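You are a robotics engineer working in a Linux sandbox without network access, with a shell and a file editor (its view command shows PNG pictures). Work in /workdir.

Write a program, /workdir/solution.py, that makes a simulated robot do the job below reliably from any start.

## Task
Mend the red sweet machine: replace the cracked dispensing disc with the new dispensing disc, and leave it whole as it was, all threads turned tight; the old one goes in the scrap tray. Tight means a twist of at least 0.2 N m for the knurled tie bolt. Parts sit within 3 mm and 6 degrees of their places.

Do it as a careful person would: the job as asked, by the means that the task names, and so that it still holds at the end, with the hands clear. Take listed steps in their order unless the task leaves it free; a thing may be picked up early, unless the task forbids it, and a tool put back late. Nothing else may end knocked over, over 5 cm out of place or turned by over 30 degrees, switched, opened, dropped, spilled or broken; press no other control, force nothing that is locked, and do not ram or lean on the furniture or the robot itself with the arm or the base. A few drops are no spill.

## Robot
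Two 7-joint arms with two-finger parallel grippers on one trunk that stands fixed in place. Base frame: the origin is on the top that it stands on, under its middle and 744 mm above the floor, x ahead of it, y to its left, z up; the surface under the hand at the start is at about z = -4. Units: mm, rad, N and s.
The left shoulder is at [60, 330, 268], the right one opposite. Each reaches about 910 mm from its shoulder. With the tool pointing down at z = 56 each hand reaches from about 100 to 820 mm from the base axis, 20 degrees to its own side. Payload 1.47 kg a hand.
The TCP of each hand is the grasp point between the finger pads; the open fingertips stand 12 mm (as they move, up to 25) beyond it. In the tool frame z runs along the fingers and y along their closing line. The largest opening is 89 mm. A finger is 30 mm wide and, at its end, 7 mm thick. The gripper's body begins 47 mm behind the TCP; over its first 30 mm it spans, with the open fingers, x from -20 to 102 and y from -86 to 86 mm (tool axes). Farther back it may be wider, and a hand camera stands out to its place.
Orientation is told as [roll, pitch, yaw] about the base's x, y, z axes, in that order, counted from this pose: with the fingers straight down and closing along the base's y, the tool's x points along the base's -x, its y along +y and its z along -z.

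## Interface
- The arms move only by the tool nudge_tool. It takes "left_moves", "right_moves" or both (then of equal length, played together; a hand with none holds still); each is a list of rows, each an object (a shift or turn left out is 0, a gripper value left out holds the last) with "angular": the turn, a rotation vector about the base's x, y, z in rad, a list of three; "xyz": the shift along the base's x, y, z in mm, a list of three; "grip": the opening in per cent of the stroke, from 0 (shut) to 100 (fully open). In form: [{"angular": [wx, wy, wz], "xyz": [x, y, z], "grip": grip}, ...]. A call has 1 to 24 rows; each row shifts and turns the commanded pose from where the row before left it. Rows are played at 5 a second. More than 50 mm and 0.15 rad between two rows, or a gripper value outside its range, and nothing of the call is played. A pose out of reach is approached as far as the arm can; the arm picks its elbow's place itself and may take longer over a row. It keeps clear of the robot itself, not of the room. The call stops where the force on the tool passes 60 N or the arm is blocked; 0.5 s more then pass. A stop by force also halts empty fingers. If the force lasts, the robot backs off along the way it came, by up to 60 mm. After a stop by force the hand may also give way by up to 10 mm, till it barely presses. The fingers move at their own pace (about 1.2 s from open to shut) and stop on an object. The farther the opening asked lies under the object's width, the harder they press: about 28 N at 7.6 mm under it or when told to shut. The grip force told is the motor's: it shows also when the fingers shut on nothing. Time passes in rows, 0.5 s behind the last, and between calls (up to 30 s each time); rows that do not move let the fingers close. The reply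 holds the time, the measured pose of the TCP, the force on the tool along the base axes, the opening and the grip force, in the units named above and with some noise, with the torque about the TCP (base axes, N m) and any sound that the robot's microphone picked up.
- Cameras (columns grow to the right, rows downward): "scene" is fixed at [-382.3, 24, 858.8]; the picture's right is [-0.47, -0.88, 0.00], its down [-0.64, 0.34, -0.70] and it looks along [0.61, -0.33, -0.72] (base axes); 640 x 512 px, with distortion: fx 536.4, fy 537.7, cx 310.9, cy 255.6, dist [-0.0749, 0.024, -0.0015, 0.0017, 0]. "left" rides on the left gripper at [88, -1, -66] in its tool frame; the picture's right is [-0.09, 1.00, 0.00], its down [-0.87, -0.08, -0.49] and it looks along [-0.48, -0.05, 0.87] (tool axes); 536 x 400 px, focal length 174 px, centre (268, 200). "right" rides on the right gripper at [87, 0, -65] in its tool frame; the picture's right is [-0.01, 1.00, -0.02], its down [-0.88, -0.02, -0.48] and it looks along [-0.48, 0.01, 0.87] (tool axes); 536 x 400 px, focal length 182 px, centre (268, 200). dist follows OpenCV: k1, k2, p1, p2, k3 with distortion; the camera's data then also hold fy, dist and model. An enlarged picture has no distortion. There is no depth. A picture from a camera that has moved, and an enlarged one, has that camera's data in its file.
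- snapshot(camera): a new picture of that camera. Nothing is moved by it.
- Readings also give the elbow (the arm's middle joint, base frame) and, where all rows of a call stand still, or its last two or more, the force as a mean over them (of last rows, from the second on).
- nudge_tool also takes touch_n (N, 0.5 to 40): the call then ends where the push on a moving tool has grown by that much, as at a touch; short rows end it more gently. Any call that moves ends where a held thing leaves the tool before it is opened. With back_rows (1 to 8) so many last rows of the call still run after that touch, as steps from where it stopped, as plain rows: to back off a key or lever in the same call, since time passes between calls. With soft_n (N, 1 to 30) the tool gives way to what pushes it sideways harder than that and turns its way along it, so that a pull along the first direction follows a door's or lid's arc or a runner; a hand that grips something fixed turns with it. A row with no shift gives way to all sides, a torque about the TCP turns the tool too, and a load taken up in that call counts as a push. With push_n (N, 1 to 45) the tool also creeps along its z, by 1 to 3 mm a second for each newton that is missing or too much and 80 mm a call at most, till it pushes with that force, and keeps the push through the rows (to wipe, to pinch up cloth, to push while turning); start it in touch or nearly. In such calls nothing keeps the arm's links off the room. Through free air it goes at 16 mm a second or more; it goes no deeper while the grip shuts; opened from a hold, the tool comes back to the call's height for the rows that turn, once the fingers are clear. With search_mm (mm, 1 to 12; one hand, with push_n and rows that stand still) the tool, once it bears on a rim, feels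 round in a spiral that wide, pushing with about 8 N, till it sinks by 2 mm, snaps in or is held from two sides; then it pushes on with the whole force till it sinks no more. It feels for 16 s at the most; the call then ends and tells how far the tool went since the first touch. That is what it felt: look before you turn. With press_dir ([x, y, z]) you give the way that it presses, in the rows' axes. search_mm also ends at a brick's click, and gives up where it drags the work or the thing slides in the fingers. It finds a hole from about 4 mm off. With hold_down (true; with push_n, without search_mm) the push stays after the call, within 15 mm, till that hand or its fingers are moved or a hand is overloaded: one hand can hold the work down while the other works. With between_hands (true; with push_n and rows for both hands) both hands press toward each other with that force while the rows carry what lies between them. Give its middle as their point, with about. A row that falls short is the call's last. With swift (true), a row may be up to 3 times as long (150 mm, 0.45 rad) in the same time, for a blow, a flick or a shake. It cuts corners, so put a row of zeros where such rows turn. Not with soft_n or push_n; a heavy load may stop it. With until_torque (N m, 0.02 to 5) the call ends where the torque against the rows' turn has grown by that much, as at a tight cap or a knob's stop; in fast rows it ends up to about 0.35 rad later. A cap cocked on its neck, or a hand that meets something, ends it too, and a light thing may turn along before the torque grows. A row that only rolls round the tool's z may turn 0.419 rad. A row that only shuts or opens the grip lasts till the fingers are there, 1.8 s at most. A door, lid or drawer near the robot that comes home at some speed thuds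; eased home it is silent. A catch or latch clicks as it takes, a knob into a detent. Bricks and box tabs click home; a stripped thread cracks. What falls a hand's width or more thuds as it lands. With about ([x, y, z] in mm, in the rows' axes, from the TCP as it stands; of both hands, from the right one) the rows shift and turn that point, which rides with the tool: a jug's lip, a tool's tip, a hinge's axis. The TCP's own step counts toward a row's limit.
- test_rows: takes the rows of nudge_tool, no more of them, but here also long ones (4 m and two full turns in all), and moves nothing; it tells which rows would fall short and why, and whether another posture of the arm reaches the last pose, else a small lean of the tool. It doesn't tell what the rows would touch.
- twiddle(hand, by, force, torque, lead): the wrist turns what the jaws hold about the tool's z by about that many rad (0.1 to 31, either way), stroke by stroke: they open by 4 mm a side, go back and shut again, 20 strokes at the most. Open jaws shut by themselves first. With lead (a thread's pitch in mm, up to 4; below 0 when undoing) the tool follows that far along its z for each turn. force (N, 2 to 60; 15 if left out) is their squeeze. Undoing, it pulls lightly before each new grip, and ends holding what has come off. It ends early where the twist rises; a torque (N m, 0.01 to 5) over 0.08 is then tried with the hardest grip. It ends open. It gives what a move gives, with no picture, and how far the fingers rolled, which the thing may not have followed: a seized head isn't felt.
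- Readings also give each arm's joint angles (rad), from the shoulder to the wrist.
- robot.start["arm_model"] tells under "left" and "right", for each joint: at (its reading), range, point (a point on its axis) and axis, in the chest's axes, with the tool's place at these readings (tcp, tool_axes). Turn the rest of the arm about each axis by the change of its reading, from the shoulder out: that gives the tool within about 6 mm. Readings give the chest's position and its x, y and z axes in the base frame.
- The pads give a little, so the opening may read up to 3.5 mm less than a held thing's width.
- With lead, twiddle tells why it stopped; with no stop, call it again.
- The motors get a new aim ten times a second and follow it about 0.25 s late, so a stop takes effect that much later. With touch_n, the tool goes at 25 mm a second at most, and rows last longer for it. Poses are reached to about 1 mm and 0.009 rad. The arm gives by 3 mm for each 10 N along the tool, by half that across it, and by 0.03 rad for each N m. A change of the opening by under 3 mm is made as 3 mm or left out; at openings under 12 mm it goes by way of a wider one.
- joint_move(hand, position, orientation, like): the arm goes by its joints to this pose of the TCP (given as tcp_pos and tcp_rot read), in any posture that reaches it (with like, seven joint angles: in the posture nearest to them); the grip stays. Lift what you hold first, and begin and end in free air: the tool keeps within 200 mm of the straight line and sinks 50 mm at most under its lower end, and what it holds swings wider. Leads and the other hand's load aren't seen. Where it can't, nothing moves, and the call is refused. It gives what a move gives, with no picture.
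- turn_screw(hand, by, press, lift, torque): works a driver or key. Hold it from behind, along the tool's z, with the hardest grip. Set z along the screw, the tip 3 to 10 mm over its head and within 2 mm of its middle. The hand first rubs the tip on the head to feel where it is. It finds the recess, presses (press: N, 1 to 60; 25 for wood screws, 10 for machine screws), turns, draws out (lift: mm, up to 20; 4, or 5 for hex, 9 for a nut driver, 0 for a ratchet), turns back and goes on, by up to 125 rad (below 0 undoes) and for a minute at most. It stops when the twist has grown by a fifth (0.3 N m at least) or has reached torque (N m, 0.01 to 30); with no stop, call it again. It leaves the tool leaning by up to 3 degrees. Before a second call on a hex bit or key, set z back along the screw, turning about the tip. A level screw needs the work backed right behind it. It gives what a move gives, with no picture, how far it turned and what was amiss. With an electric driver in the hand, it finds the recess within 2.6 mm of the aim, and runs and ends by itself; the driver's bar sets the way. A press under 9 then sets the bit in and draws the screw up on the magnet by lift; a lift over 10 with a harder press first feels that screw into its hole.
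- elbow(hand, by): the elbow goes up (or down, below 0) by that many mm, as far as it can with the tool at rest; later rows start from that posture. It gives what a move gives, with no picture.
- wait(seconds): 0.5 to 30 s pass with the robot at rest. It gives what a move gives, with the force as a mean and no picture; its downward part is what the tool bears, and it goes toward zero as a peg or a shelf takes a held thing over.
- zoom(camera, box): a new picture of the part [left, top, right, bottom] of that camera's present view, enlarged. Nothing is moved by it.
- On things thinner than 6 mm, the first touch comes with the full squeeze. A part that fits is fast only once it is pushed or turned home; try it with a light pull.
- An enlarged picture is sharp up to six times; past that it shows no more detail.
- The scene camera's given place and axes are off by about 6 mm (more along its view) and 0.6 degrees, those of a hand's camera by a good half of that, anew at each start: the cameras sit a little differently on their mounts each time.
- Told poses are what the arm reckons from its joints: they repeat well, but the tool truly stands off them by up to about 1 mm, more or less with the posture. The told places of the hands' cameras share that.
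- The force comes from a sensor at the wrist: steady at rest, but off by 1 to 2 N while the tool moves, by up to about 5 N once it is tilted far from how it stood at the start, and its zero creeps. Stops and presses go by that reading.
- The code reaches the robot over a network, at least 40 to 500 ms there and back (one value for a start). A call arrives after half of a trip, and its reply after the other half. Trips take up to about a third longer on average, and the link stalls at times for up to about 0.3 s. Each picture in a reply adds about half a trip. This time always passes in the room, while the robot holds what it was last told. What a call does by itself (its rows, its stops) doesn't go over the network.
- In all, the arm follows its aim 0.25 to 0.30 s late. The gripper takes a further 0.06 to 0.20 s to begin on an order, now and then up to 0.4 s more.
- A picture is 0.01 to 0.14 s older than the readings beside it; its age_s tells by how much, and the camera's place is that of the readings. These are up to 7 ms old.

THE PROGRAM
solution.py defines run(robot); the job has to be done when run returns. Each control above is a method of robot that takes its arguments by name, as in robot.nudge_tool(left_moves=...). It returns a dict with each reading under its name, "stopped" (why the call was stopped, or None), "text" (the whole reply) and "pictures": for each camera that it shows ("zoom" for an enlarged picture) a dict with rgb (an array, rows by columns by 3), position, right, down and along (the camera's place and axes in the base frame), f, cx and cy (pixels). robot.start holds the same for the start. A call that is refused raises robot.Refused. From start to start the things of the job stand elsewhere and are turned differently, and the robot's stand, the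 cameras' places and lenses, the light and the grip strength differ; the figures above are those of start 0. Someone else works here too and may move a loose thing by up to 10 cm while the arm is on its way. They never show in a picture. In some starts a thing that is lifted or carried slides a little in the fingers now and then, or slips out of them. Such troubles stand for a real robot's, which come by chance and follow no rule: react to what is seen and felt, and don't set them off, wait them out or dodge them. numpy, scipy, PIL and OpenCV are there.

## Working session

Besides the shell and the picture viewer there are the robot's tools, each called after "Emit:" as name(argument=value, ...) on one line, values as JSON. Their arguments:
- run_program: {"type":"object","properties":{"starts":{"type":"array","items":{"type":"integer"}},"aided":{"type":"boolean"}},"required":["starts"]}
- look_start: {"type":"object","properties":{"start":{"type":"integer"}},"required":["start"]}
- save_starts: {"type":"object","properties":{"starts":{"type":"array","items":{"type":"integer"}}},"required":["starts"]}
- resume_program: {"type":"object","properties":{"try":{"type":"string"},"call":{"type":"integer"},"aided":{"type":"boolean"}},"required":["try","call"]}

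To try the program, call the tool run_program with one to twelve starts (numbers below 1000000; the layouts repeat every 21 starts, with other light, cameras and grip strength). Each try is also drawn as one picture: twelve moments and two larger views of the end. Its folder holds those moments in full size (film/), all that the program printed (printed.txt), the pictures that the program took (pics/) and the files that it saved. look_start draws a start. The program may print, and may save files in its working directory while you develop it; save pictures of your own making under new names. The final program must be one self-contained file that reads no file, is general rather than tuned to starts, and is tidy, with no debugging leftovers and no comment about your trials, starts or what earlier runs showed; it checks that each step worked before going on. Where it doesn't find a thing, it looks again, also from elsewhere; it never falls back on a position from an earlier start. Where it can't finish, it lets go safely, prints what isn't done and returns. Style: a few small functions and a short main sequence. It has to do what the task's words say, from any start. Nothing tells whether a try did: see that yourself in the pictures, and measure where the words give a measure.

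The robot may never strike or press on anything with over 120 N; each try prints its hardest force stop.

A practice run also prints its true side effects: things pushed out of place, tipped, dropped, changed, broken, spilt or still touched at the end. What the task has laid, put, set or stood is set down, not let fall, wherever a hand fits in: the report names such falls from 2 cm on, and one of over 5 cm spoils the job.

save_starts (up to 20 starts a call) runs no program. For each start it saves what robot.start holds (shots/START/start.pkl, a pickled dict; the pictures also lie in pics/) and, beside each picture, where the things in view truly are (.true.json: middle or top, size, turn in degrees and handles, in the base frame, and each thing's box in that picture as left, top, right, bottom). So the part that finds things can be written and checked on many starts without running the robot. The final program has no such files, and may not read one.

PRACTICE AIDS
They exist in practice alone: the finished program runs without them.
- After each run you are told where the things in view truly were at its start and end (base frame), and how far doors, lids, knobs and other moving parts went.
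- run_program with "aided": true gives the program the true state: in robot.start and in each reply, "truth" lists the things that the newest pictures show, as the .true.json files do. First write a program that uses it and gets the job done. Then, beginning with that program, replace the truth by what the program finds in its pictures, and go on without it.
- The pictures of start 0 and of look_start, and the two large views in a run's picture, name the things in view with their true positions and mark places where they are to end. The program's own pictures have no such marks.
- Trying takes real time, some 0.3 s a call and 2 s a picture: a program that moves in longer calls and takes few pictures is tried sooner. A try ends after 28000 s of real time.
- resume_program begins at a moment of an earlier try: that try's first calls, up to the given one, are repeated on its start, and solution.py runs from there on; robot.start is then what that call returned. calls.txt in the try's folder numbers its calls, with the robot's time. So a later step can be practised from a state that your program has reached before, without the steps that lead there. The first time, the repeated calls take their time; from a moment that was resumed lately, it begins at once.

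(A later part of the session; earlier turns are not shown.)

Emit:
run_program(starts=[47,59,22,23,27,30,31,36,39,40,25,38], aided=true)

```text
start 47: the program ran to its end; ended at 571 s after 301 calls; force stops 0; side effects: none; picture: runs/025_start47/film.png
truly, at the start (base frame, mm): sweet machine body middle [155.0, 160.0, 49.0], turned -71.0 degrees; new dispensing disc middle [-36.0, 143.0, 9.0], turned -111.0 degrees; brush plate middle [162.0, 162.0, 98.0], turned -71.0 degrees; globe collar middle [162.0, 162.0, 90.0], turned -71.0 degrees; sweet machine globe middle [162.0, 162.0, 136.0], turned -71.0 degrees; sweet machine lid middle [162.0, 162.0, 187.0], turned -71.0 degrees; knurled tie bolt middle [162.0, 162.0, 155.0], turned -71.0 degrees; cracked dispensing disc middle [162.0, 162.0, 87.0], turned -71.0 degrees; gum scrap top [176.0, -129.0, -1.0], turned -72.0 degrees; leaflet middle [468.0, 421.0, 130.0], turned -93.0 degrees; scrap tray middle [176.0, -129.0, 10.0], turned -72.0 degrees
truly, at the end (base frame, mm): sweet machine body middle [156.0, 159.0, 49.0], turned -72.0 degrees; brush plate middle [164.0, 162.0, 99.0], turned -72.0 degrees; globe collar middle [164.0, 161.0, 90.0], turned -72.0 degrees; sweet machine globe middle [164.0, 162.0, 136.0], turned -70.0 degrees; sweet machine lid middle [163.0, 162.0, 187.0], turned -71.0 degrees; knurled tie bolt middle [163.0, 162.0, 154.0], turned 91.0 degrees; cracked dispensing disc middle [174.0, -125.0, 12.0], turned -52.0 degrees; gum scrap top [176.0, -129.0, -1.0], turned -72.0 degrees; scrap tray middle [176.0, -129.0, 10.0], turned -72.0 degrees
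calls 301 t 571.2 cpu 74

start 59: the program ran to its end; ended at 650 s after 349 calls; force stops 0; side effects: none; picture: runs/025_start59/film.png
truly, at the start (base frame, mm): sweet machine body middle [121.0, -116.0, 45.0], turned 94.0 degrees; new dispensing disc middle [319.0, -41.0, 4.0], turned -55.0 degrees; brush plate middle [113.0, -116.0, 96.0], turned 94.0 degrees; globe collar middle [113.0, -116.0, 87.0], turned 94.0 degrees; sweet machine globe middle [113.0, -116.0, 135.0], turned 94.0 degrees; sweet machine lid middle [113.0, -116.0, 187.0], turned 94.0 degrees; knurled tie bolt middle [113.0, -116.0, 153.0], turned 94.0 degrees; cracked dispensing disc middle [113.0, -116.0, 85.0], turned 94.0 degrees; gum scrap top [307.0, 216.0, -6.0], turned 37.0 degrees; bolt stand middle [506.0, 62.0, 23.0], turned 99.0 degrees
truly, at the end (base frame, mm): sweet machine body middle [120.0, -115.0, 45.0], turned 92.0 degrees; new dispensing disc middle [112.0, -115.0, 85.0], turned -146.0 degrees; brush plate middle [111.0, -115.0, 96.0], turned 91.0 degrees; globe collar middle [112.0, -116.0, 87.0], turned 91.0 degrees; sweet machine globe middle [113.0, -116.0, 135.0], turned 90.0 degrees; sweet machine lid middle [112.0, -116.0, 187.0], turned 90.0 degrees; knurled tie bolt middle [112.0, -115.0, 153.0], turned 45.0 degrees; cracked dispensing disc middle [306.0, 216.0, 8.0], turned 35.0 degrees; gum scrap top [307.0, 216.0, -6.0], turned 37.0 degrees
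calls 347 t 650.3 cpu 71

start 22: the program ran to its end; ended at 690 s after 313 calls; force stops 0; side effects: none; picture: runs/025_start22/film.png
truly, at the start (base frame, mm): sweet machine body middle [440.0, -162.0, 54.0], turned 131.0 degrees; new dispensing disc middle [291.0, -65.0, 9.0], turned -139.0 degrees; brush plate middle [434.0, -168.0, 108.0], turned 131.0 degrees; globe collar middle [434.0, -168.0, 99.0], turned 131.0 degrees; sweet machine globe middle [434.0, -168.0, 150.0], turned 131.0 degrees; sweet machine lid middle [434.0, -168.0, 206.0], turned 131.0 degrees; knurled tie bolt middle [434.0, -168.0, 170.0], turned 131.0 degrees; cracked dispensing disc middle [434.0, -168.0, 96.0], turned 131.0 degrees; gum scrap top [139.0, 87.0, -2.0], turned 140.0 degrees; bolt stand middle [289.0, 239.0, 25.0], turned 170.0 degrees; scrap tray middle [139.0, 87.0, 9.0], turned 140.0 degrees
truly, at the end (base frame, mm): sweet machine body middle [440.0, -163.0, 54.0], turned 131.0 degrees; new dispensing disc middle [433.0, -168.0, 96.0], turned -108.0 degrees; brush plate middle [433.0, -169.0, 108.0], turned 130.0 degrees; globe collar middle [434.0, -169.0, 99.0], turned 133.0 degrees; sweet machine globe middle [434.0, -169.0, 150.0], turned 130.0 degrees; sweet machine lid middle [434.0, -168.0, 206.0], turned 131.0 degrees; knurled tie bolt middle [433.0, -168.0, 170.0], turned -72.0 degrees; cracked dispensing disc middle [140.0, 91.0, 13.0], turned -180.0 degrees; gum scrap top [139.0, 88.0, -2.0], turned 140.0 degrees; label feeder middle [-379.0, 552.0, 29.0], turned 132.0 degrees; box of custard powder middle [-216.0, 618.0, 27.0], turned 128.0 degrees
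calls 313 t 689.7 cpu 69

start 23: the program ran to its end; ended at 653 s after 308 calls; force stops 0; side effects: none; picture: runs/025_start23/film.png
truly, at the start (base frame, mm): sweet machine body middle [420.0, -193.0, 55.0], turned 167.0 degrees; new dispensing disc middle [349.0, 72.0, 11.0], turned -166.0 degrees; brush plate middle [418.0, -202.0, 109.0], turned 167.0 degrees; globe collar middle [418.0, -202.0, 100.0], turned 167.0 degrees; sweet machine globe middle [418.0, -202.0, 151.0], turned 167.0 degrees; sweet machine lid middle [418.0, -202.0, 206.0], turned 167.0 degrees; knurled tie bolt middle [418.0, -202.0, 171.0], turned 167.0 degrees; cracked dispensing disc middle [418.0, -202.0, 97.0], turned 167.0 degrees; gum scrap top [95.0, 154.0, 1.0], turned 113.0 degrees; leaflet middle [313.0, -521.0, 124.0], turned 129.0 degrees
truly, at the end (base frame, mm): sweet machine body middle [419.0, -193.0, 55.0], turned 167.0 degrees; new dispensing disc middle [417.0, -202.0, 97.0], turned 47.0 degrees; brush plate middle [417.0, -201.0, 110.0], turned 168.0 degrees; globe collar middle [417.0, -202.0, 100.0], turned 165.0 degrees; sweet machine globe middle [417.0, -201.0, 151.0], turned 164.0 degrees; sweet machine lid middle [417.0, -201.0, 206.0], turned 168.0 degrees; knurled tie bolt middle [418.0, -202.0, 171.0], turned 114.0 degrees; cracked dispensing disc middle [92.0, 154.0, 16.0], turned -104.0 degrees; gum scrap top [95.0, 154.0, 1.0], turned 113.0 degrees; box of custard powder middle [-187.0, 712.0, 31.0], turned 124.0 degrees; label feeder middle [-355.0, 656.0, 34.0], turned 128.0 degrees; leaflet middle [313.0, -521.0, 124.0], turned 129.0 degrees
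calls 308 t 652.9 cpu 69

start 27: the program ran to its end; ended at 662 s after 325 calls; force stops 0; side effects: none; picture: runs/025_start27/film.png
truly, at the start (base frame, mm): sweet machine body middle [588.0, 271.0, 45.0], turned 152.0 degrees; new dispensing disc middle [378.0, 247.0, 4.0], turned -49.0 degrees; brush plate middle [584.0, 264.0, 96.0], turned 152.0 degrees; globe collar middle [584.0, 264.0, 87.0], turned 152.0 degrees; sweet machine globe middle [584.0, 264.0, 135.0], turned 152.0 degrees; sweet machine lid middle [584.0, 264.0, 187.0], turned 152.0 degrees; knurled tie bolt middle [584.0, 264.0, 153.0], turned 152.0 degrees; cracked dispensing disc middle [584.0, 264.0, 84.0], turned 152.0 degrees; gum scrap top [186.0, 91.0, -6.0], turned -167.0 degrees
truly, at the end (base frame, mm): sweet machine body middle [588.0, 270.0, 45.0], turned 152.0 degrees; new dispensing disc middle [584.0, 262.0, 84.0], turned -89.0 degrees; brush plate middle [584.0, 262.0, 96.0], turned 152.0 degrees; globe collar middle [584.0, 262.0, 87.0], turned 154.0 degrees; sweet machine globe middle [584.0, 262.0, 135.0], turned 152.0 degrees; sweet machine lid middle [584.0, 263.0, 187.0], turned 151.0 degrees; knurled tie bolt middle [584.0, 263.0, 153.0], turned 175.0 degrees; cracked dispensing disc middle [187.0, 92.0, 8.0], turned 33.0 degrees; gum scrap top [186.0, 91.0, -6.0], turned -167.0 degrees; leaflet middle [702.0, -85.0, 130.0], turned 173.0 degrees
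calls 325 t 661.8 cpu 66

start 30: the program ran to its end; ended at 619 s after 321 calls; force stops 0; side effects: none; picture: runs/025_start30/film.png
truly, at the start (base frame, mm): sweet machine body middle [472.0, 49.0, 52.0], turned 31.0 degrees; new dispensing disc middle [527.0, 387.0, 9.0], turned 62.0 degrees; brush plate middle [468.0, 57.0, 106.0], turned 31.0 degrees; globe collar middle [468.0, 57.0, 96.0], turned 31.0 degrees; sweet machine globe middle [468.0, 57.0, 147.0], turned 31.0 degrees; sweet machine lid middle [468.0, 57.0, 202.0], turned 31.0 degrees; knurled tie bolt middle [468.0, 57.0, 166.0], turned 31.0 degrees; cracked dispensing disc middle [468.0, 57.0, 94.0], turned 31.0 degrees; gum scrap top [391.0, 531.0, -2.0], turned 101.0 degrees; leaflet middle [218.0, 23.0, 136.0], turned 78.0 degrees
truly, at the end (base frame, mm): sweet machine body middle [472.0, 49.0, 52.0], turned 31.0 degrees; new dispensing disc middle [468.0, 57.0, 94.0], turned 29.0 degrees; brush plate middle [468.0, 57.0, 106.0], turned 31.0 degrees; globe collar middle [468.0, 56.0, 96.0], turned 33.0 degrees; sweet machine globe middle [468.0, 56.0, 147.0], turned 31.0 degrees; sweet machine lid middle [469.0, 57.0, 202.0], turned 34.0 degrees; knurled tie bolt middle [468.0, 57.0, 166.0], turned -52.0 degrees; cracked dispensing disc middle [389.0, 534.0, 12.0], turned 101.0 degrees; gum scrap top [391.0, 531.0, -2.0], turned 101.0 degrees; leaflet middle [218.0, 23.0, 136.0], turned 78.0 degrees
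Trying again: the lid slipped out of the fingers.
calls 321 t 618.6 cpu 76

start 31: the program ran to its end; ended at 652 s after 311 calls; force stops 0; side effects: none; picture: runs/025_start31/film.png
truly, at the start (base frame, mm): sweet machine body middle [311.0, -73.0, 48.0], turned 44.0 degrees; new dispensing disc middle [308.0, 145.0, 5.0], turned -172.0 degrees; brush plate middle [305.0, -67.0, 100.0], turned 44.0 degrees; globe collar middle [305.0, -67.0, 91.0], turned 44.0 degrees; sweet machine globe middle [305.0, -67.0, 140.0], turned 44.0 degrees; sweet machine lid middle [305.0, -67.0, 194.0], turned 44.0 degrees; knurled tie bolt middle [305.0, -67.0, 159.0], turned 44.0 degrees; cracked dispensing disc middle [305.0, -67.0, 88.0], turned 44.0 degrees; gum scrap top [116.0, 107.0, -5.0], turned 120.0 degrees; bolt stand middle [219.0, 213.0, 20.0], turned 129.0 degrees
truly, at the end (base frame, mm): sweet machine body middle [310.0, -72.0, 48.0], turned 42.0 degrees; new dispensing disc middle [305.0, -65.0, 88.0], turned 42.0 degrees; brush plate middle [304.0, -65.0, 100.0], turned 42.0 degrees; globe collar middle [304.0, -66.0, 91.0], turned 42.0 degrees; sweet machine globe middle [304.0, -67.0, 140.0], turned 45.0 degrees; sweet machine lid middle [304.0, -66.0, 194.0], turned 43.0 degrees; knurled tie bolt middle [304.0, -66.0, 159.0], turned 43.0 degrees; cracked dispensing disc middle [118.0, 108.0, 9.0], turned 80.0 degrees; gum scrap top [116.0, 107.0, -5.0], turned 120.0 degrees; label feeder middle [-337.0, 650.0, 27.0], turned 126.0 degrees; scrap tray middle [116.0, 107.0, 5.0], turned 120.0 degrees; bolt stand middle [219.0, 213.0, 20.0], turned 129.0 degrees
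Trying again: the fingers did not close on the new disc.
calls 311 t 651.8 cpu 96

start 36: the program ran to its end; ended at 654 s after 317 calls; force stops 0; side effects: none; picture: runs/025_start36/film.png
truly, at the start (base frame, mm): sweet machine body middle [424.0, -326.0, 46.0], turned 15.0 degrees; new dispensing disc middle [458.0, -61.0, 4.0], turned 16.0 degrees; brush plate middle [422.0, -318.0, 98.0], turned 15.0 degrees; globe collar middle [422.0, -318.0, 89.0], turned 15.0 degrees; sweet machine globe middle [422.0, -318.0, 138.0], turned 15.0 degrees; sweet machine lid middle [422.0, -318.0, 191.0], turned 15.0 degrees; knurled tie bolt middle [422.0, -318.0, 157.0], turned 15.0 degrees; cracked dispensing disc middle [422.0, -318.0, 87.0], turned 15.0 degrees; gum scrap top [351.0, 75.0, -5.0], turned 82.0 degrees; scrap tray middle [351.0, 75.0, 6.0], turned 82.0 degrees
truly, at the end (base frame, mm): sweet machine body middle [424.0, -326.0, 46.0], turned 15.0 degrees; new dispensing disc middle [422.0, -318.0, 87.0], turned 16.0 degrees; brush plate middle [422.0, -317.0, 98.0], turned 15.0 degrees; globe collar middle [423.0, -318.0, 89.0], turned 18.0 degrees; sweet machine globe middle [423.0, -317.0, 138.0], turned 13.0 degrees; sweet machine lid middle [423.0, -318.0, 191.0], turned 15.0 degrees; knurled tie bolt middle [422.0, -318.0, 157.0], turned 130.0 degrees; cracked dispensing disc middle [352.0, 75.0, 9.0], turned 63.0 degrees; gum scrap top [351.0, 75.0, -5.0], turned 82.0 degrees
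calls 316 t 653.5 cpu 70

start 39: the program ran to its end; ended at 636 s after 331 calls; force stops 0; side effects: none; picture: runs/025_start39/film.png
truly, at the start (base frame, mm): sweet machine body middle [475.0, -179.0, 49.0], turned -27.0 degrees; new dispensing disc middle [630.0, -341.0, 8.0], turned 105.0 degrees; brush plate middle [478.0, -172.0, 100.0], turned -27.0 degrees; globe collar middle [478.0, -172.0, 91.0], turned -27.0 degrees; sweet machine globe middle [478.0, -172.0, 139.0], turned -27.0 degrees; sweet machine lid middle [478.0, -172.0, 191.0], turned -27.0 degrees; knurled tie bolt middle [478.0, -172.0, 157.0], turned -27.0 degrees; cracked dispensing disc middle [478.0, -172.0, 89.0], turned -27.0 degrees; gum scrap top [663.0, -179.0, -1.0], turned -101.0 degrees; leaflet middle [353.0, 91.0, 125.0], turned -20.0 degrees
truly, at the end (base frame, mm): sweet machine body middle [474.0, -179.0, 49.0], turned -28.0 degrees; new dispensing disc middle [478.0, -172.0, 89.0], turned 91.0 degrees; brush plate middle [477.0, -172.0, 100.0], turned -28.0 degrees; globe collar middle [477.0, -173.0, 91.0], turned -29.0 degrees; sweet machine globe middle [478.0, -172.0, 139.0], turned -28.0 degrees; sweet machine lid middle [478.0, -172.0, 191.0], turned -29.0 degrees; knurled tie bolt middle [478.0, -172.0, 157.0], turned -102.0 degrees; cracked dispensing disc middle [663.0, -187.0, 12.0], turned -41.0 degrees; gum scrap top [663.0, -179.0, -1.0], turned -101.0 degrees; leaflet middle [353.0, 91.0, 125.0], turned -20.0 degrees; scrap tray middle [663.0, -179.0, 10.0], turned -101.0 degrees
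Trying again: the fingers did not close on the lid.
calls 331 t 636.1 cpu 71

start 40: the program ran to its end; ended at 473 s after 314 calls; force stops 0; side effects: none; picture: runs/025_start40/film.png
truly, at the start (base frame, mm): sweet machine body middle [28.0, -169.0, 48.0], turned -138.0 degrees; new dispensing disc middle [-83.0, -407.0, 6.0], turned 111.0 degrees; brush plate middle [33.0, -175.0, 98.0], turned -138.0 degrees; globe collar middle [33.0, -175.0, 89.0], turned -138.0 degrees; sweet machine globe middle [33.0, -175.0, 137.0], turned -138.0 degrees; sweet machine lid middle [33.0, -175.0, 190.0], turned -138.0 degrees; knurled tie bolt middle [33.0, -175.0, 156.0], turned -138.0 degrees; cracked dispensing disc middle [33.0, -175.0, 87.0], turned -138.0 degrees; gum scrap top [130.0, -609.0, -4.0], turned -72.0 degrees; leaflet middle [325.0, -18.0, 126.0], turned -91.0 degrees
truly, at the end (base frame, mm): 
Trying again: the collar slipped out of the fingers.
Trying again: the collar is lost.
Trying again: the collar is lost.
Trying again: the collar is lost.
Trying again: the collar is lost.
Trying again: the collar is not where it should be.
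Trying again: the collar is not where it should be.
Trying again: the collar is lost.
Not done: take off the collar
Not done: take off the brush plate
Not done: note turn of the cracked disc
Not done: scrap the cracked disc
Not done: fit the new disc
Not done: fit the brush plate
Not done: fit the collar
Not done: fit the globe
Not done: fit the lid
Not done: fit the tie bolt
Not done: tighten the tie bolt
calls 312 t 473.1 cpu 81

start 25: the program ran to its end; ended at 338 s after 197 calls; force stops 0; side effects: none; picture: runs/025_start25/film.png
truly, at the start (base frame, mm): sweet machine body middle [142.0, 101.0, 50.0], turned -77.0 degrees; new dispensing disc middle [152.0, -156.0, 9.0], turned -51.0 degrees; brush plate middle [150.0, 103.0, 100.0], turned -77.0 degrees; globe collar middle [150.0, 103.0, 91.0], turned -77.0 degrees; sweet machine globe middle [150.0, 103.0, 139.0], turned -77.0 degrees; sweet machine lid middle [150.0, 103.0, 190.0], turned -77.0 degrees; knurled tie bolt middle [150.0, 103.0, 157.0], turned -77.0 degrees; cracked dispensing disc middle [150.0, 103.0, 89.0], turned -77.0 degrees; gum scrap top [302.0, -361.0, -1.0], turned -72.0 degrees; leaflet middle [463.0, 207.0, 139.0], turned -67.0 degrees
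truly, at the end (base frame, mm): sweet machine body middle [142.0, 101.0, 50.0], turned -77.0 degrees; new dispensing disc middle [152.0, -156.0, 9.0], turned -51.0 degrees; brush plate middle [151.0, 104.0, 100.0], turned -81.0 degrees; globe collar middle [140.0, 129.0, 103.0], turned -80.0 degrees; sweet machine globe middle [496.0, -181.0, 35.0], turned -153.0 degrees; sweet machine lid middle [264.0, -47.0, 13.0], turned -121.0 degrees; knurled tie bolt middle [367.0, -144.0, 4.0], turned 180.0 degrees; cracked dispensing disc middle [150.0, 103.0, 89.0], turned -77.0 degrees; gum scrap top [302.0, -361.0, -1.0], turned -72.0 degrees; leaflet middle [463.0, 207.0, 139.0], turned -67.0 degrees
Trying again: the collar slipped out of the fingers.
Trying again: the collar is not where it should be.
Trying again: the collar is not where it should be.
Trying again: the collar is not where it should be.
Trying again: the collar is not where it should be.
Trying again: the collar is not where it should be.
Trying again: the collar is not where it should be.
Trying again: the collar is not where it should be.
Not done: take off the collar
Not done: take off the brush plate
Not done: note turn of the cracked disc
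Not done: scrap the cracked disc
Not done: fit the new disc
Not done: fit the brush plate
Not done: fit the collar
Not done: fit the globe
Not done: fit the lid
Not done: fit the tie bolt
Not done: tighten the tie bolt
calls 197 t 337.5 cpu 70

start 38: the program ran to its end; ended at 679 s after 333 calls; force stops 0; side effects: none; picture: runs/025_start38/film.png
truly, at the start (base frame, mm): sweet machine body middle [121.0, -116.0, 45.0], turned 94.0 degrees; new dispensing disc middle [319.0, -41.0, 4.0], turned -55.0 degrees; brush plate middle [113.0, -116.0, 96.0], turned 94.0 degrees; globe collar middle [113.0, -116.0, 87.0], turned 94.0 degrees; sweet machine globe middle [113.0, -116.0, 135.0], turned 94.0 degrees; sweet machine lid middle [113.0, -116.0, 187.0], turned 94.0 degrees; knurled tie bolt middle [113.0, -116.0, 153.0], turned 94.0 degrees; cracked dispensing disc middle [113.0, -116.0, 85.0], turned 94.0 degrees; gum scrap top [307.0, 216.0, -6.0], turned 37.0 degrees; bolt stand middle [506.0, 62.0, 23.0], turned 99.0 degrees
truly, at the end (base frame, mm): sweet machine body middle [121.0, -116.0, 45.0], turned 94.0 degrees; new dispensing disc middle [113.0, -116.0, 85.0], turned -147.0 degrees; brush plate middle [113.0, -116.0, 96.0], turned 93.0 degrees; globe collar middle [114.0, -116.0, 87.0], turned 94.0 degrees; sweet machine globe middle [114.0, -116.0, 135.0], turned 92.0 degrees; sweet machine lid middle [114.0, -117.0, 187.0], turned 94.0 degrees; knurled tie bolt middle [113.0, -116.0, 153.0], turned 27.0 degrees; cracked dispensing disc middle [307.0, 215.0, 8.0], turned -4.0 degrees; gum scrap top [307.0, 216.0, -6.0], turned 37.0 degrees
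calls 333 t 679.1 cpu 75
```

```bash
cd /workdir; cat dev/hook.py; cat dev/lib.py; cat dev/sq.sh
```

```text
# ==== development logging
import time as _time, pickle as _pickle, traceback as _tb
np.set_printoptions(suppress=True, precision=2, linewidth=220)
_L = open("log.txt", "w"); _T = {}; _S = dict(n=0, t=0, pic=0); _STATES = {}; _HELD = {}
_N = {"tie bolt": "knurled tie bolt", "lid": "sweet machine lid", "globe": "sweet machine globe", "collar": "globe collar", "brush plate": "brush plate",
      "cracked disc": "cracked dispensing disc", "new disc": "new dispensing disc", "machine": "sweet machine lid", "scrap tray": "scrap tray"}
def _log(*a): print(f"{_S['n']:3d} {_S['t']:6.1f}", *a, file=_L, flush=True)
class _Robot:
    def __init__(s, r): s.r = r; s.start = r.start; s.Refused = r.Refused
    def __getattr__(s, name):
        def f(**k):
            try: r = getattr(s.r, name)(**k)
            except s.Refused as e:
                _log("  REFUSED", name, np.array(k.get("like", 0)), np.array(k.get("position", 0)), str(e)[:300]); raise
            _S['n'] += 1; _S['t'] = r.get('t', _S['t'])
            for t in r.get('truth', []): _T[t['name']] = t
            if name not in ('zoom', 'snapshot'):
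                side = k.get('hand') or ('left' if 'left_moves' in k else 'right' if 'right_moves' in k or 'room' not in _S else _S['room'].arm.side); rows = k.get(side + '_moves', [])
                g = lambda x: np.array(r[side + '_' + x])
                what = f"{len(rows)}r {sum(np.array(x.get('xyz', [0, 0, 0.])) for x in rows).round(1)} {sum(x.get('angular', [0, 0, 0.])[2] for x in rows):.2f}" if rows else g('joint angles')
                _log("   .", name[:5], side[0], what, {a: b for a, b in k.items() if a.endswith(('_n', 'torque', '_mm'))} or '', '>', g('tcp_pos'), 'F', g('force'), 'T', g('wrist_torque'), 'w', g('grip_width'), r['stopped'] or '', r.get('heard') or '')
                if 'like' in k and abs(g('joint angles') - k['like']).max() > .1: _log('   . dev', round(abs(g('joint angles') - k['like']).max(), 2), g('joint angles') - k['like'], g('tcp_pos') - k['position'])
                if 'search_mm' in k or name == 'twiddle': _log('   . TEXT', [l for l in r['text'].split('\n') if not l.startswith(('left_', 'right_', 'chest', 't:'))])
            return r
        return f
def _err(thing):
    t = _T.get(_N.get(thing.name))
    if not t or thing.pose is None: return ''
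    if thing.name == 'machine': return f"err {thing.pose[:3, 3] - [*t['centre'][:2], _T.get('sweet machine body', t)['foot_top_z'][0]]} size {_T.get('knurled tie bolt', t)['size'][2] / 139.2:.3f}"
    z = [b[0][2, 3] + s * b[1][2] for b in thing.blocks for s in (-1, 1)]
    c = moved(np.array([0, 0, (min(z) + max(z)) / 2 * thing.size]), thing.pose)
    return f"err {c - np.array(t.get('centre') or t['top'])} true yaw {t.get('yaw')} tilt {t.get('tilt')} z {t.get('foot_top_z')}"
def _wrap(name):
    g = globals()[name]
    def f(room, *a, **k):
        th = a[0] if a and isinstance(a[0], Thing) else None
        if name in ('take_off', 'fit', 'scrap', 'unscrew', 'tighten', 'note_turn_of'):
            _log('=====', name, th.name if th else '')
            _STATES[_S['n']] = dict(side=room.arm.side, fix={x.side: x.camera_fix for x in (room.arm, room.idle)}, things={t.name: {q: getattr(t, q, None) for q in ('pose', 'size', 'yaw')} for t in room.things})
            _STATES[_S['n']] = _pickle.loads(_pickle.dumps(_STATES[_S['n']])); _pickle.dump(_STATES, open('states.pkl', 'wb'))
        before = None if th is None or th.pose is None else th.pose.copy(); held = th.held.copy() if name == 'measure_held' else None
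        c = _time.process_time(); r = g(room, *a, **k); c = _time.process_time() - c
        if name in ('measure', 'calibrate', 'find_on_table', 'find_again') and th.pose is not None:
            _log(name, th.name, r, f"score {_S.get('score', 0):.2f}", th.pose[:3, 3], f"yaw {np.degrees(yaw_of(th.pose)):.1f} size {th.size:.3f}", '' if before is None else f"moved {th.pose[:3, 3] - before[:3, 3]}", _err(th), f"cpu {c:.1f}")
        elif name == 'find_on_table': _log(name, th.name, 'NONE', _S.get('score'))
        if name == 'calibrate': _log('camera', room.arm.camera_fix[:3, 3], np.degrees(Rotation.from_matrix(room.arm.camera_fix[:3, :3]).as_rotvec()))
        if name == 'measure_held':
            p, arm = th, room.arm; keep = p.pose; p.pose = arm.tool @ p.held
            _log('held', p.name, None, f"score {_S['score']:.2f}", p.pose[:3, 3] - (arm.tool @ held)[:3, 3], np.degrees([np.arccos(min(1, p.pose[2, 2]))]), _err(p)); p.pose = keep
            _HELD[_S['n']] = dict(name=p.name, tool=arm.tool, held=held, size=p.size, w=arm.opening, truth=_T.get(_N[p.name]), fix=arm.camera_fix); _pickle.dump(_HELD, open('held.pkl', 'wb'))
        return r
    f.__name__ = name; globals()[name] = f
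_nudge = Arm.nudge
def _nudged(a, shift, turn=(0, 0, 0), **k):
    q, T = a.posture[None], a.tool; r = _nudge(a, shift, turn, **k); room = _S.get('room')
    if norm(turn) > 1 and r: return r
    for f in np.linspace(0, 1, 12)[1:]:
        P = a.tool if norm(turn) < 1 else frame(turn=np.multiply(turn, f)) @ T; P[:3, 3] = T[:3, 3] * (1 - f) + f * a.tool[:3, 3]; q = a.steer(q, P, 3)[0]
    d = np.ptp(a.balls(np.array([q[0], a.posture]), a.hand)[0][:, :25], axis=0).max()
    g = room.clearance(a.posture[None], hand_balls(30), [t for t in room.things if t.name != 'robot'])[0] if room and room.arm is a and room.wall.pose is not None else 99
    if d > 25 or g < 0: _log(f'DRIFT {d:.0f} gap {g:.0f}', q[0], a.posture)
    return r
Arm.nudge = _nudged
_init = Room.__init__
def _inited(s, r): _init(s, r); _S['room'] = s
Room.__init__ = _inited
_search = search
def search(*a, **k):
    r = _search(*a, **k); _S['score'] = r[1]; return r
for _n in ('take_off', 'fit', 'scrap', 'unscrew', 'tighten', 'note_turn_of', 'measure', 'calibrate', 'find_on_table', 'find_again', 'measure_held'): _wrap(_n)
_print = print
def print(*a, **k):
    _print(*a, **k)
    if 'file' not in k: _log('PRINT', *a)
_run = run
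def run(robot):
    try: _run(_Robot(robot))
    except Exception as e: _log('CRASH', _tb.format_exc()); _print('CRASH', repr(e)[:150])
    for n, t in _T.items():
        if n in _N.values() or 'body' in n: _log('end', n, t.get('centre'), t.get('yaw'), t.get('tilt'), t.get('foot_top_z'))
    _print('calls', _S['n'], 't', _S['t'], 'cpu', round(_time.process_time()))
import sys,glob,time; sys.path.insert(0,'/workdir/dev')
import util
from PIL import Image
for f in sorted(glob.glob('/workdir/src/*.py')): exec(compile(open(f).read(),f,'exec'))
np.set_printoptions(suppress=True,precision=2,linewidth=220)
def sviews(s):
    V,T,L=util.survey(s); T={**util.truth(s),**T}
    return [View(c) for c in V if c['cam']!='scene'],T,L
def gpose(g): return frame(g[:3],g[3]*UP)@np.diag([g[4]]*3+[1])
def overlay(v,Es,k=1):
    im=cv2.resize((255*(v.rgb/255.)**.75).astype(np.uint8),None,fx=k,fy=k,interpolation=cv2.INTER_CUBIC)
    for E,col in zip(Es,[(0,255,0),(0,255,255),(255,0,255),(255,255,0),(0,0,255),(255,255,255)]*3):
        p,_,s=v.trace(E)
        for u,w in p[s]: cv2.circle(im,(int((u+.5)*k),int((w+.5)*k)),1,col,-1)
    return im
def sheet(ims,cols,out='/tmp/m.png',scale=1):
    h=max(i.shape[0] for i in ims); w=max(i.shape[1] for i in ims)
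    ims=[np.pad(i,((0,h-i.shape[0]),(0,w-i.shape[1]),(0,0))) for i in ims]
    ims=ims+[ims[0]*0]*(-len(ims)%cols)
    m=np.vstack([np.hstack(ims[i:i+cols]) for i in range(0,len(ims),cols)])
    Image.fromarray(cv2.resize(m,None,fx=scale,fy=scale,interpolation=cv2.INTER_AREA)).save(out)
import fit0
def zv(n):
    r,k=n.split('/'); return View(fit0.corr(util.load(f'/workdir/runs/{r}_start10/pics/{k}_zoom.png'),np.load('/workdir/dev/cal10.npy')))
import json,os,pickle
def rpics(run,kind='zoom'):
    d=glob.glob(f'/workdir/runs/{run}')[0]; return sorted(glob.glob(f'{d}/pics/*_{kind}.png'),key=lambda p:int(os.path.basename(p).split('_')[0]))
def rv(p): return View(util.load(p))
def bycall(run):
    """call number -> picture path"""
    d=glob.glob(f'/workdir/runs/{run}')[0]; L=[l.split() for l in open(d+'/calls.txt')]
    return dict(zip([int(l[0]) for l in L if l[3]=='zoom'],rpics(run)))
import re
def events(run):
    """measure/held events of a logged run: dicts with call, name, view (calibrated), true centre, yaw"""
    d=glob.glob(f'/workdir/runs/{run}')[0]; P=bycall(run); S=pickle.load(open(d+'/states.pkl','rb')); out=[]; side=None
    last=S[max(S)]; st=util.load(d+'/pics/000_left.png')
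    for l in open(d+'/log.txt'):
        w=l.split()
        if len(w)>4 and w[2]=='.' and w[3] not in('dev','TEXT'): side={'l':'left','r':'right'}[w[4]]; width=float(re.search(r' w (\S+)',l).group(1))
        m=re.match(r' *(\d+) +\S+ (measure|held) (.*?) (True|False|None|[\d.]+) ',l)
        if not m or int(m.group(1)) not in P: continue
        A=[np.array(a.replace(',',' ').split(),float) for a in re.findall(r'\[([^\]]*)\]',l)]
        v=rv(P[int(m.group(1))]); v.raw=v.pose.copy(); fx=last['fix'][side]
        if fx is not None: v.pose=v.pose@fx
        e=dict(call=int(m.group(1)),kind=m.group(2),name=m.group(3),view=v,A=A,line=l,size=last['things']['machine']['size'],side=side,width=width,run=run)
        t=re.search(r'true yaw (\S+) tilt (\S+)',l)
        if t: e['tyaw']=np.radians(float(t.group(1))); e['tilt']=float(t.group(2))
        if e['kind']=='measure':
            e['pos']=A[0]; e['yaw']=np.radians(float(re.search(r' yaw (\S+)',l).group(1)))
            if t: e['true']=A[0]-A[2]
        out.append(e)
    return out
PARTS={p.name:p for p in machine_parts()}
class FakeR:
    class Refused(Exception): pass
    def __init__(s,start): s.start=start
def putq(a,q,w=None):
    T=a.frames(np.array(q)[None])[0,8]; a.reply=dict(a.reply); k=a.side
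    a.reply.update({k+'_joint angles':np.array(q),k+'_tcp_pos':T[:3,3],k+'_tcp_rot':Rotation.from_matrix((T@DOWN)[:3,:3]).as_euler('xyz')})
    if w is not None: a.reply[k+'_grip_width']=w
def room_at(run,call):
    d=glob.glob(f'/workdir/runs/{run}')[0]; S=pickle.load(open(d+'/states.pkl','rb')); st=S[max([k for k in S if k<=call] or [min(S)])]
    room=Room(FakeR(util.start(int(d.split('start')[-1])%21)))
    if room.arm.side!=st['side']: room.arm,room.idle=room.idle,room.arm
    for t in room.things:
        for k,v in st['things'][t.name].items(): setattr(t,k,v)
    for a in room.arm,room.idle: a.camera_fix=st['fix'][a.side]
    for l in open(d+'/log.txt'):
        w=l.split()
        if len(w)>4 and w[3]=='joint' and int(w[0])<=call: putq(room.arm if w[4]==room.arm.side[0] else room.idle,np.array(re.search(r'\[([^\]]*)\]',l).group(1).split(),float),float(re.search(r' w (\S+)',l).group(1)))
    return room
def why(room,q,hand=None,touched=(),n=3):
    hand=room.arm.hand if hand is None else hand; c,r=room.arm.balls(np.array(q)[None],hand); out=[]; N=len(ARM_BALLS)
    links=np.r_[room.arm.links,np.full(len(hand),8)]; tips=(links==8)&~np.isin(np.arange(len(links))-N,range(FINGERS,HAND))
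    for t in room.things:
        if t.pose is None or t is room.arm.load: continue
        g=t.distance(c[0])-r; g[links<=1]=999
        if t in touched: g[tips]=999
        out.append((round(float(g.min())),t.name,int(g.argmin())))
    o,ro=room.idle.balls(room.idle.posture[None],room.idle.hand); g=separations(c,r,o,ro)[0].min(1)-20; out.append((round(float(g.min())),'idle',int(g.argmin())))
    g=separations(c,r,c[:,:N],r[:N])[0]; g[~(links[:,None]-room.arm.links>2)]=999; out.append((round(float(g.min())),'own',tuple(map(int,np.unravel_index(g.argmin(),g.shape)))))
    g=(np.minimum(q-room.arm.low,room.arm.high-q)-.12)*200; out.append((round(g.min()),'limit',int(g.argmin())+1))
    return sorted(out,key=lambda x:x[0])[:n]
sq () 
{ 
    sed "s/size [0-9.]*//; s/cpu.*//; s/stopped in row/ST/; s/(.*hand): the force on the tool changed by as much.*//; s/  */ /g; s/{'touch_n'/{t/"
}
```

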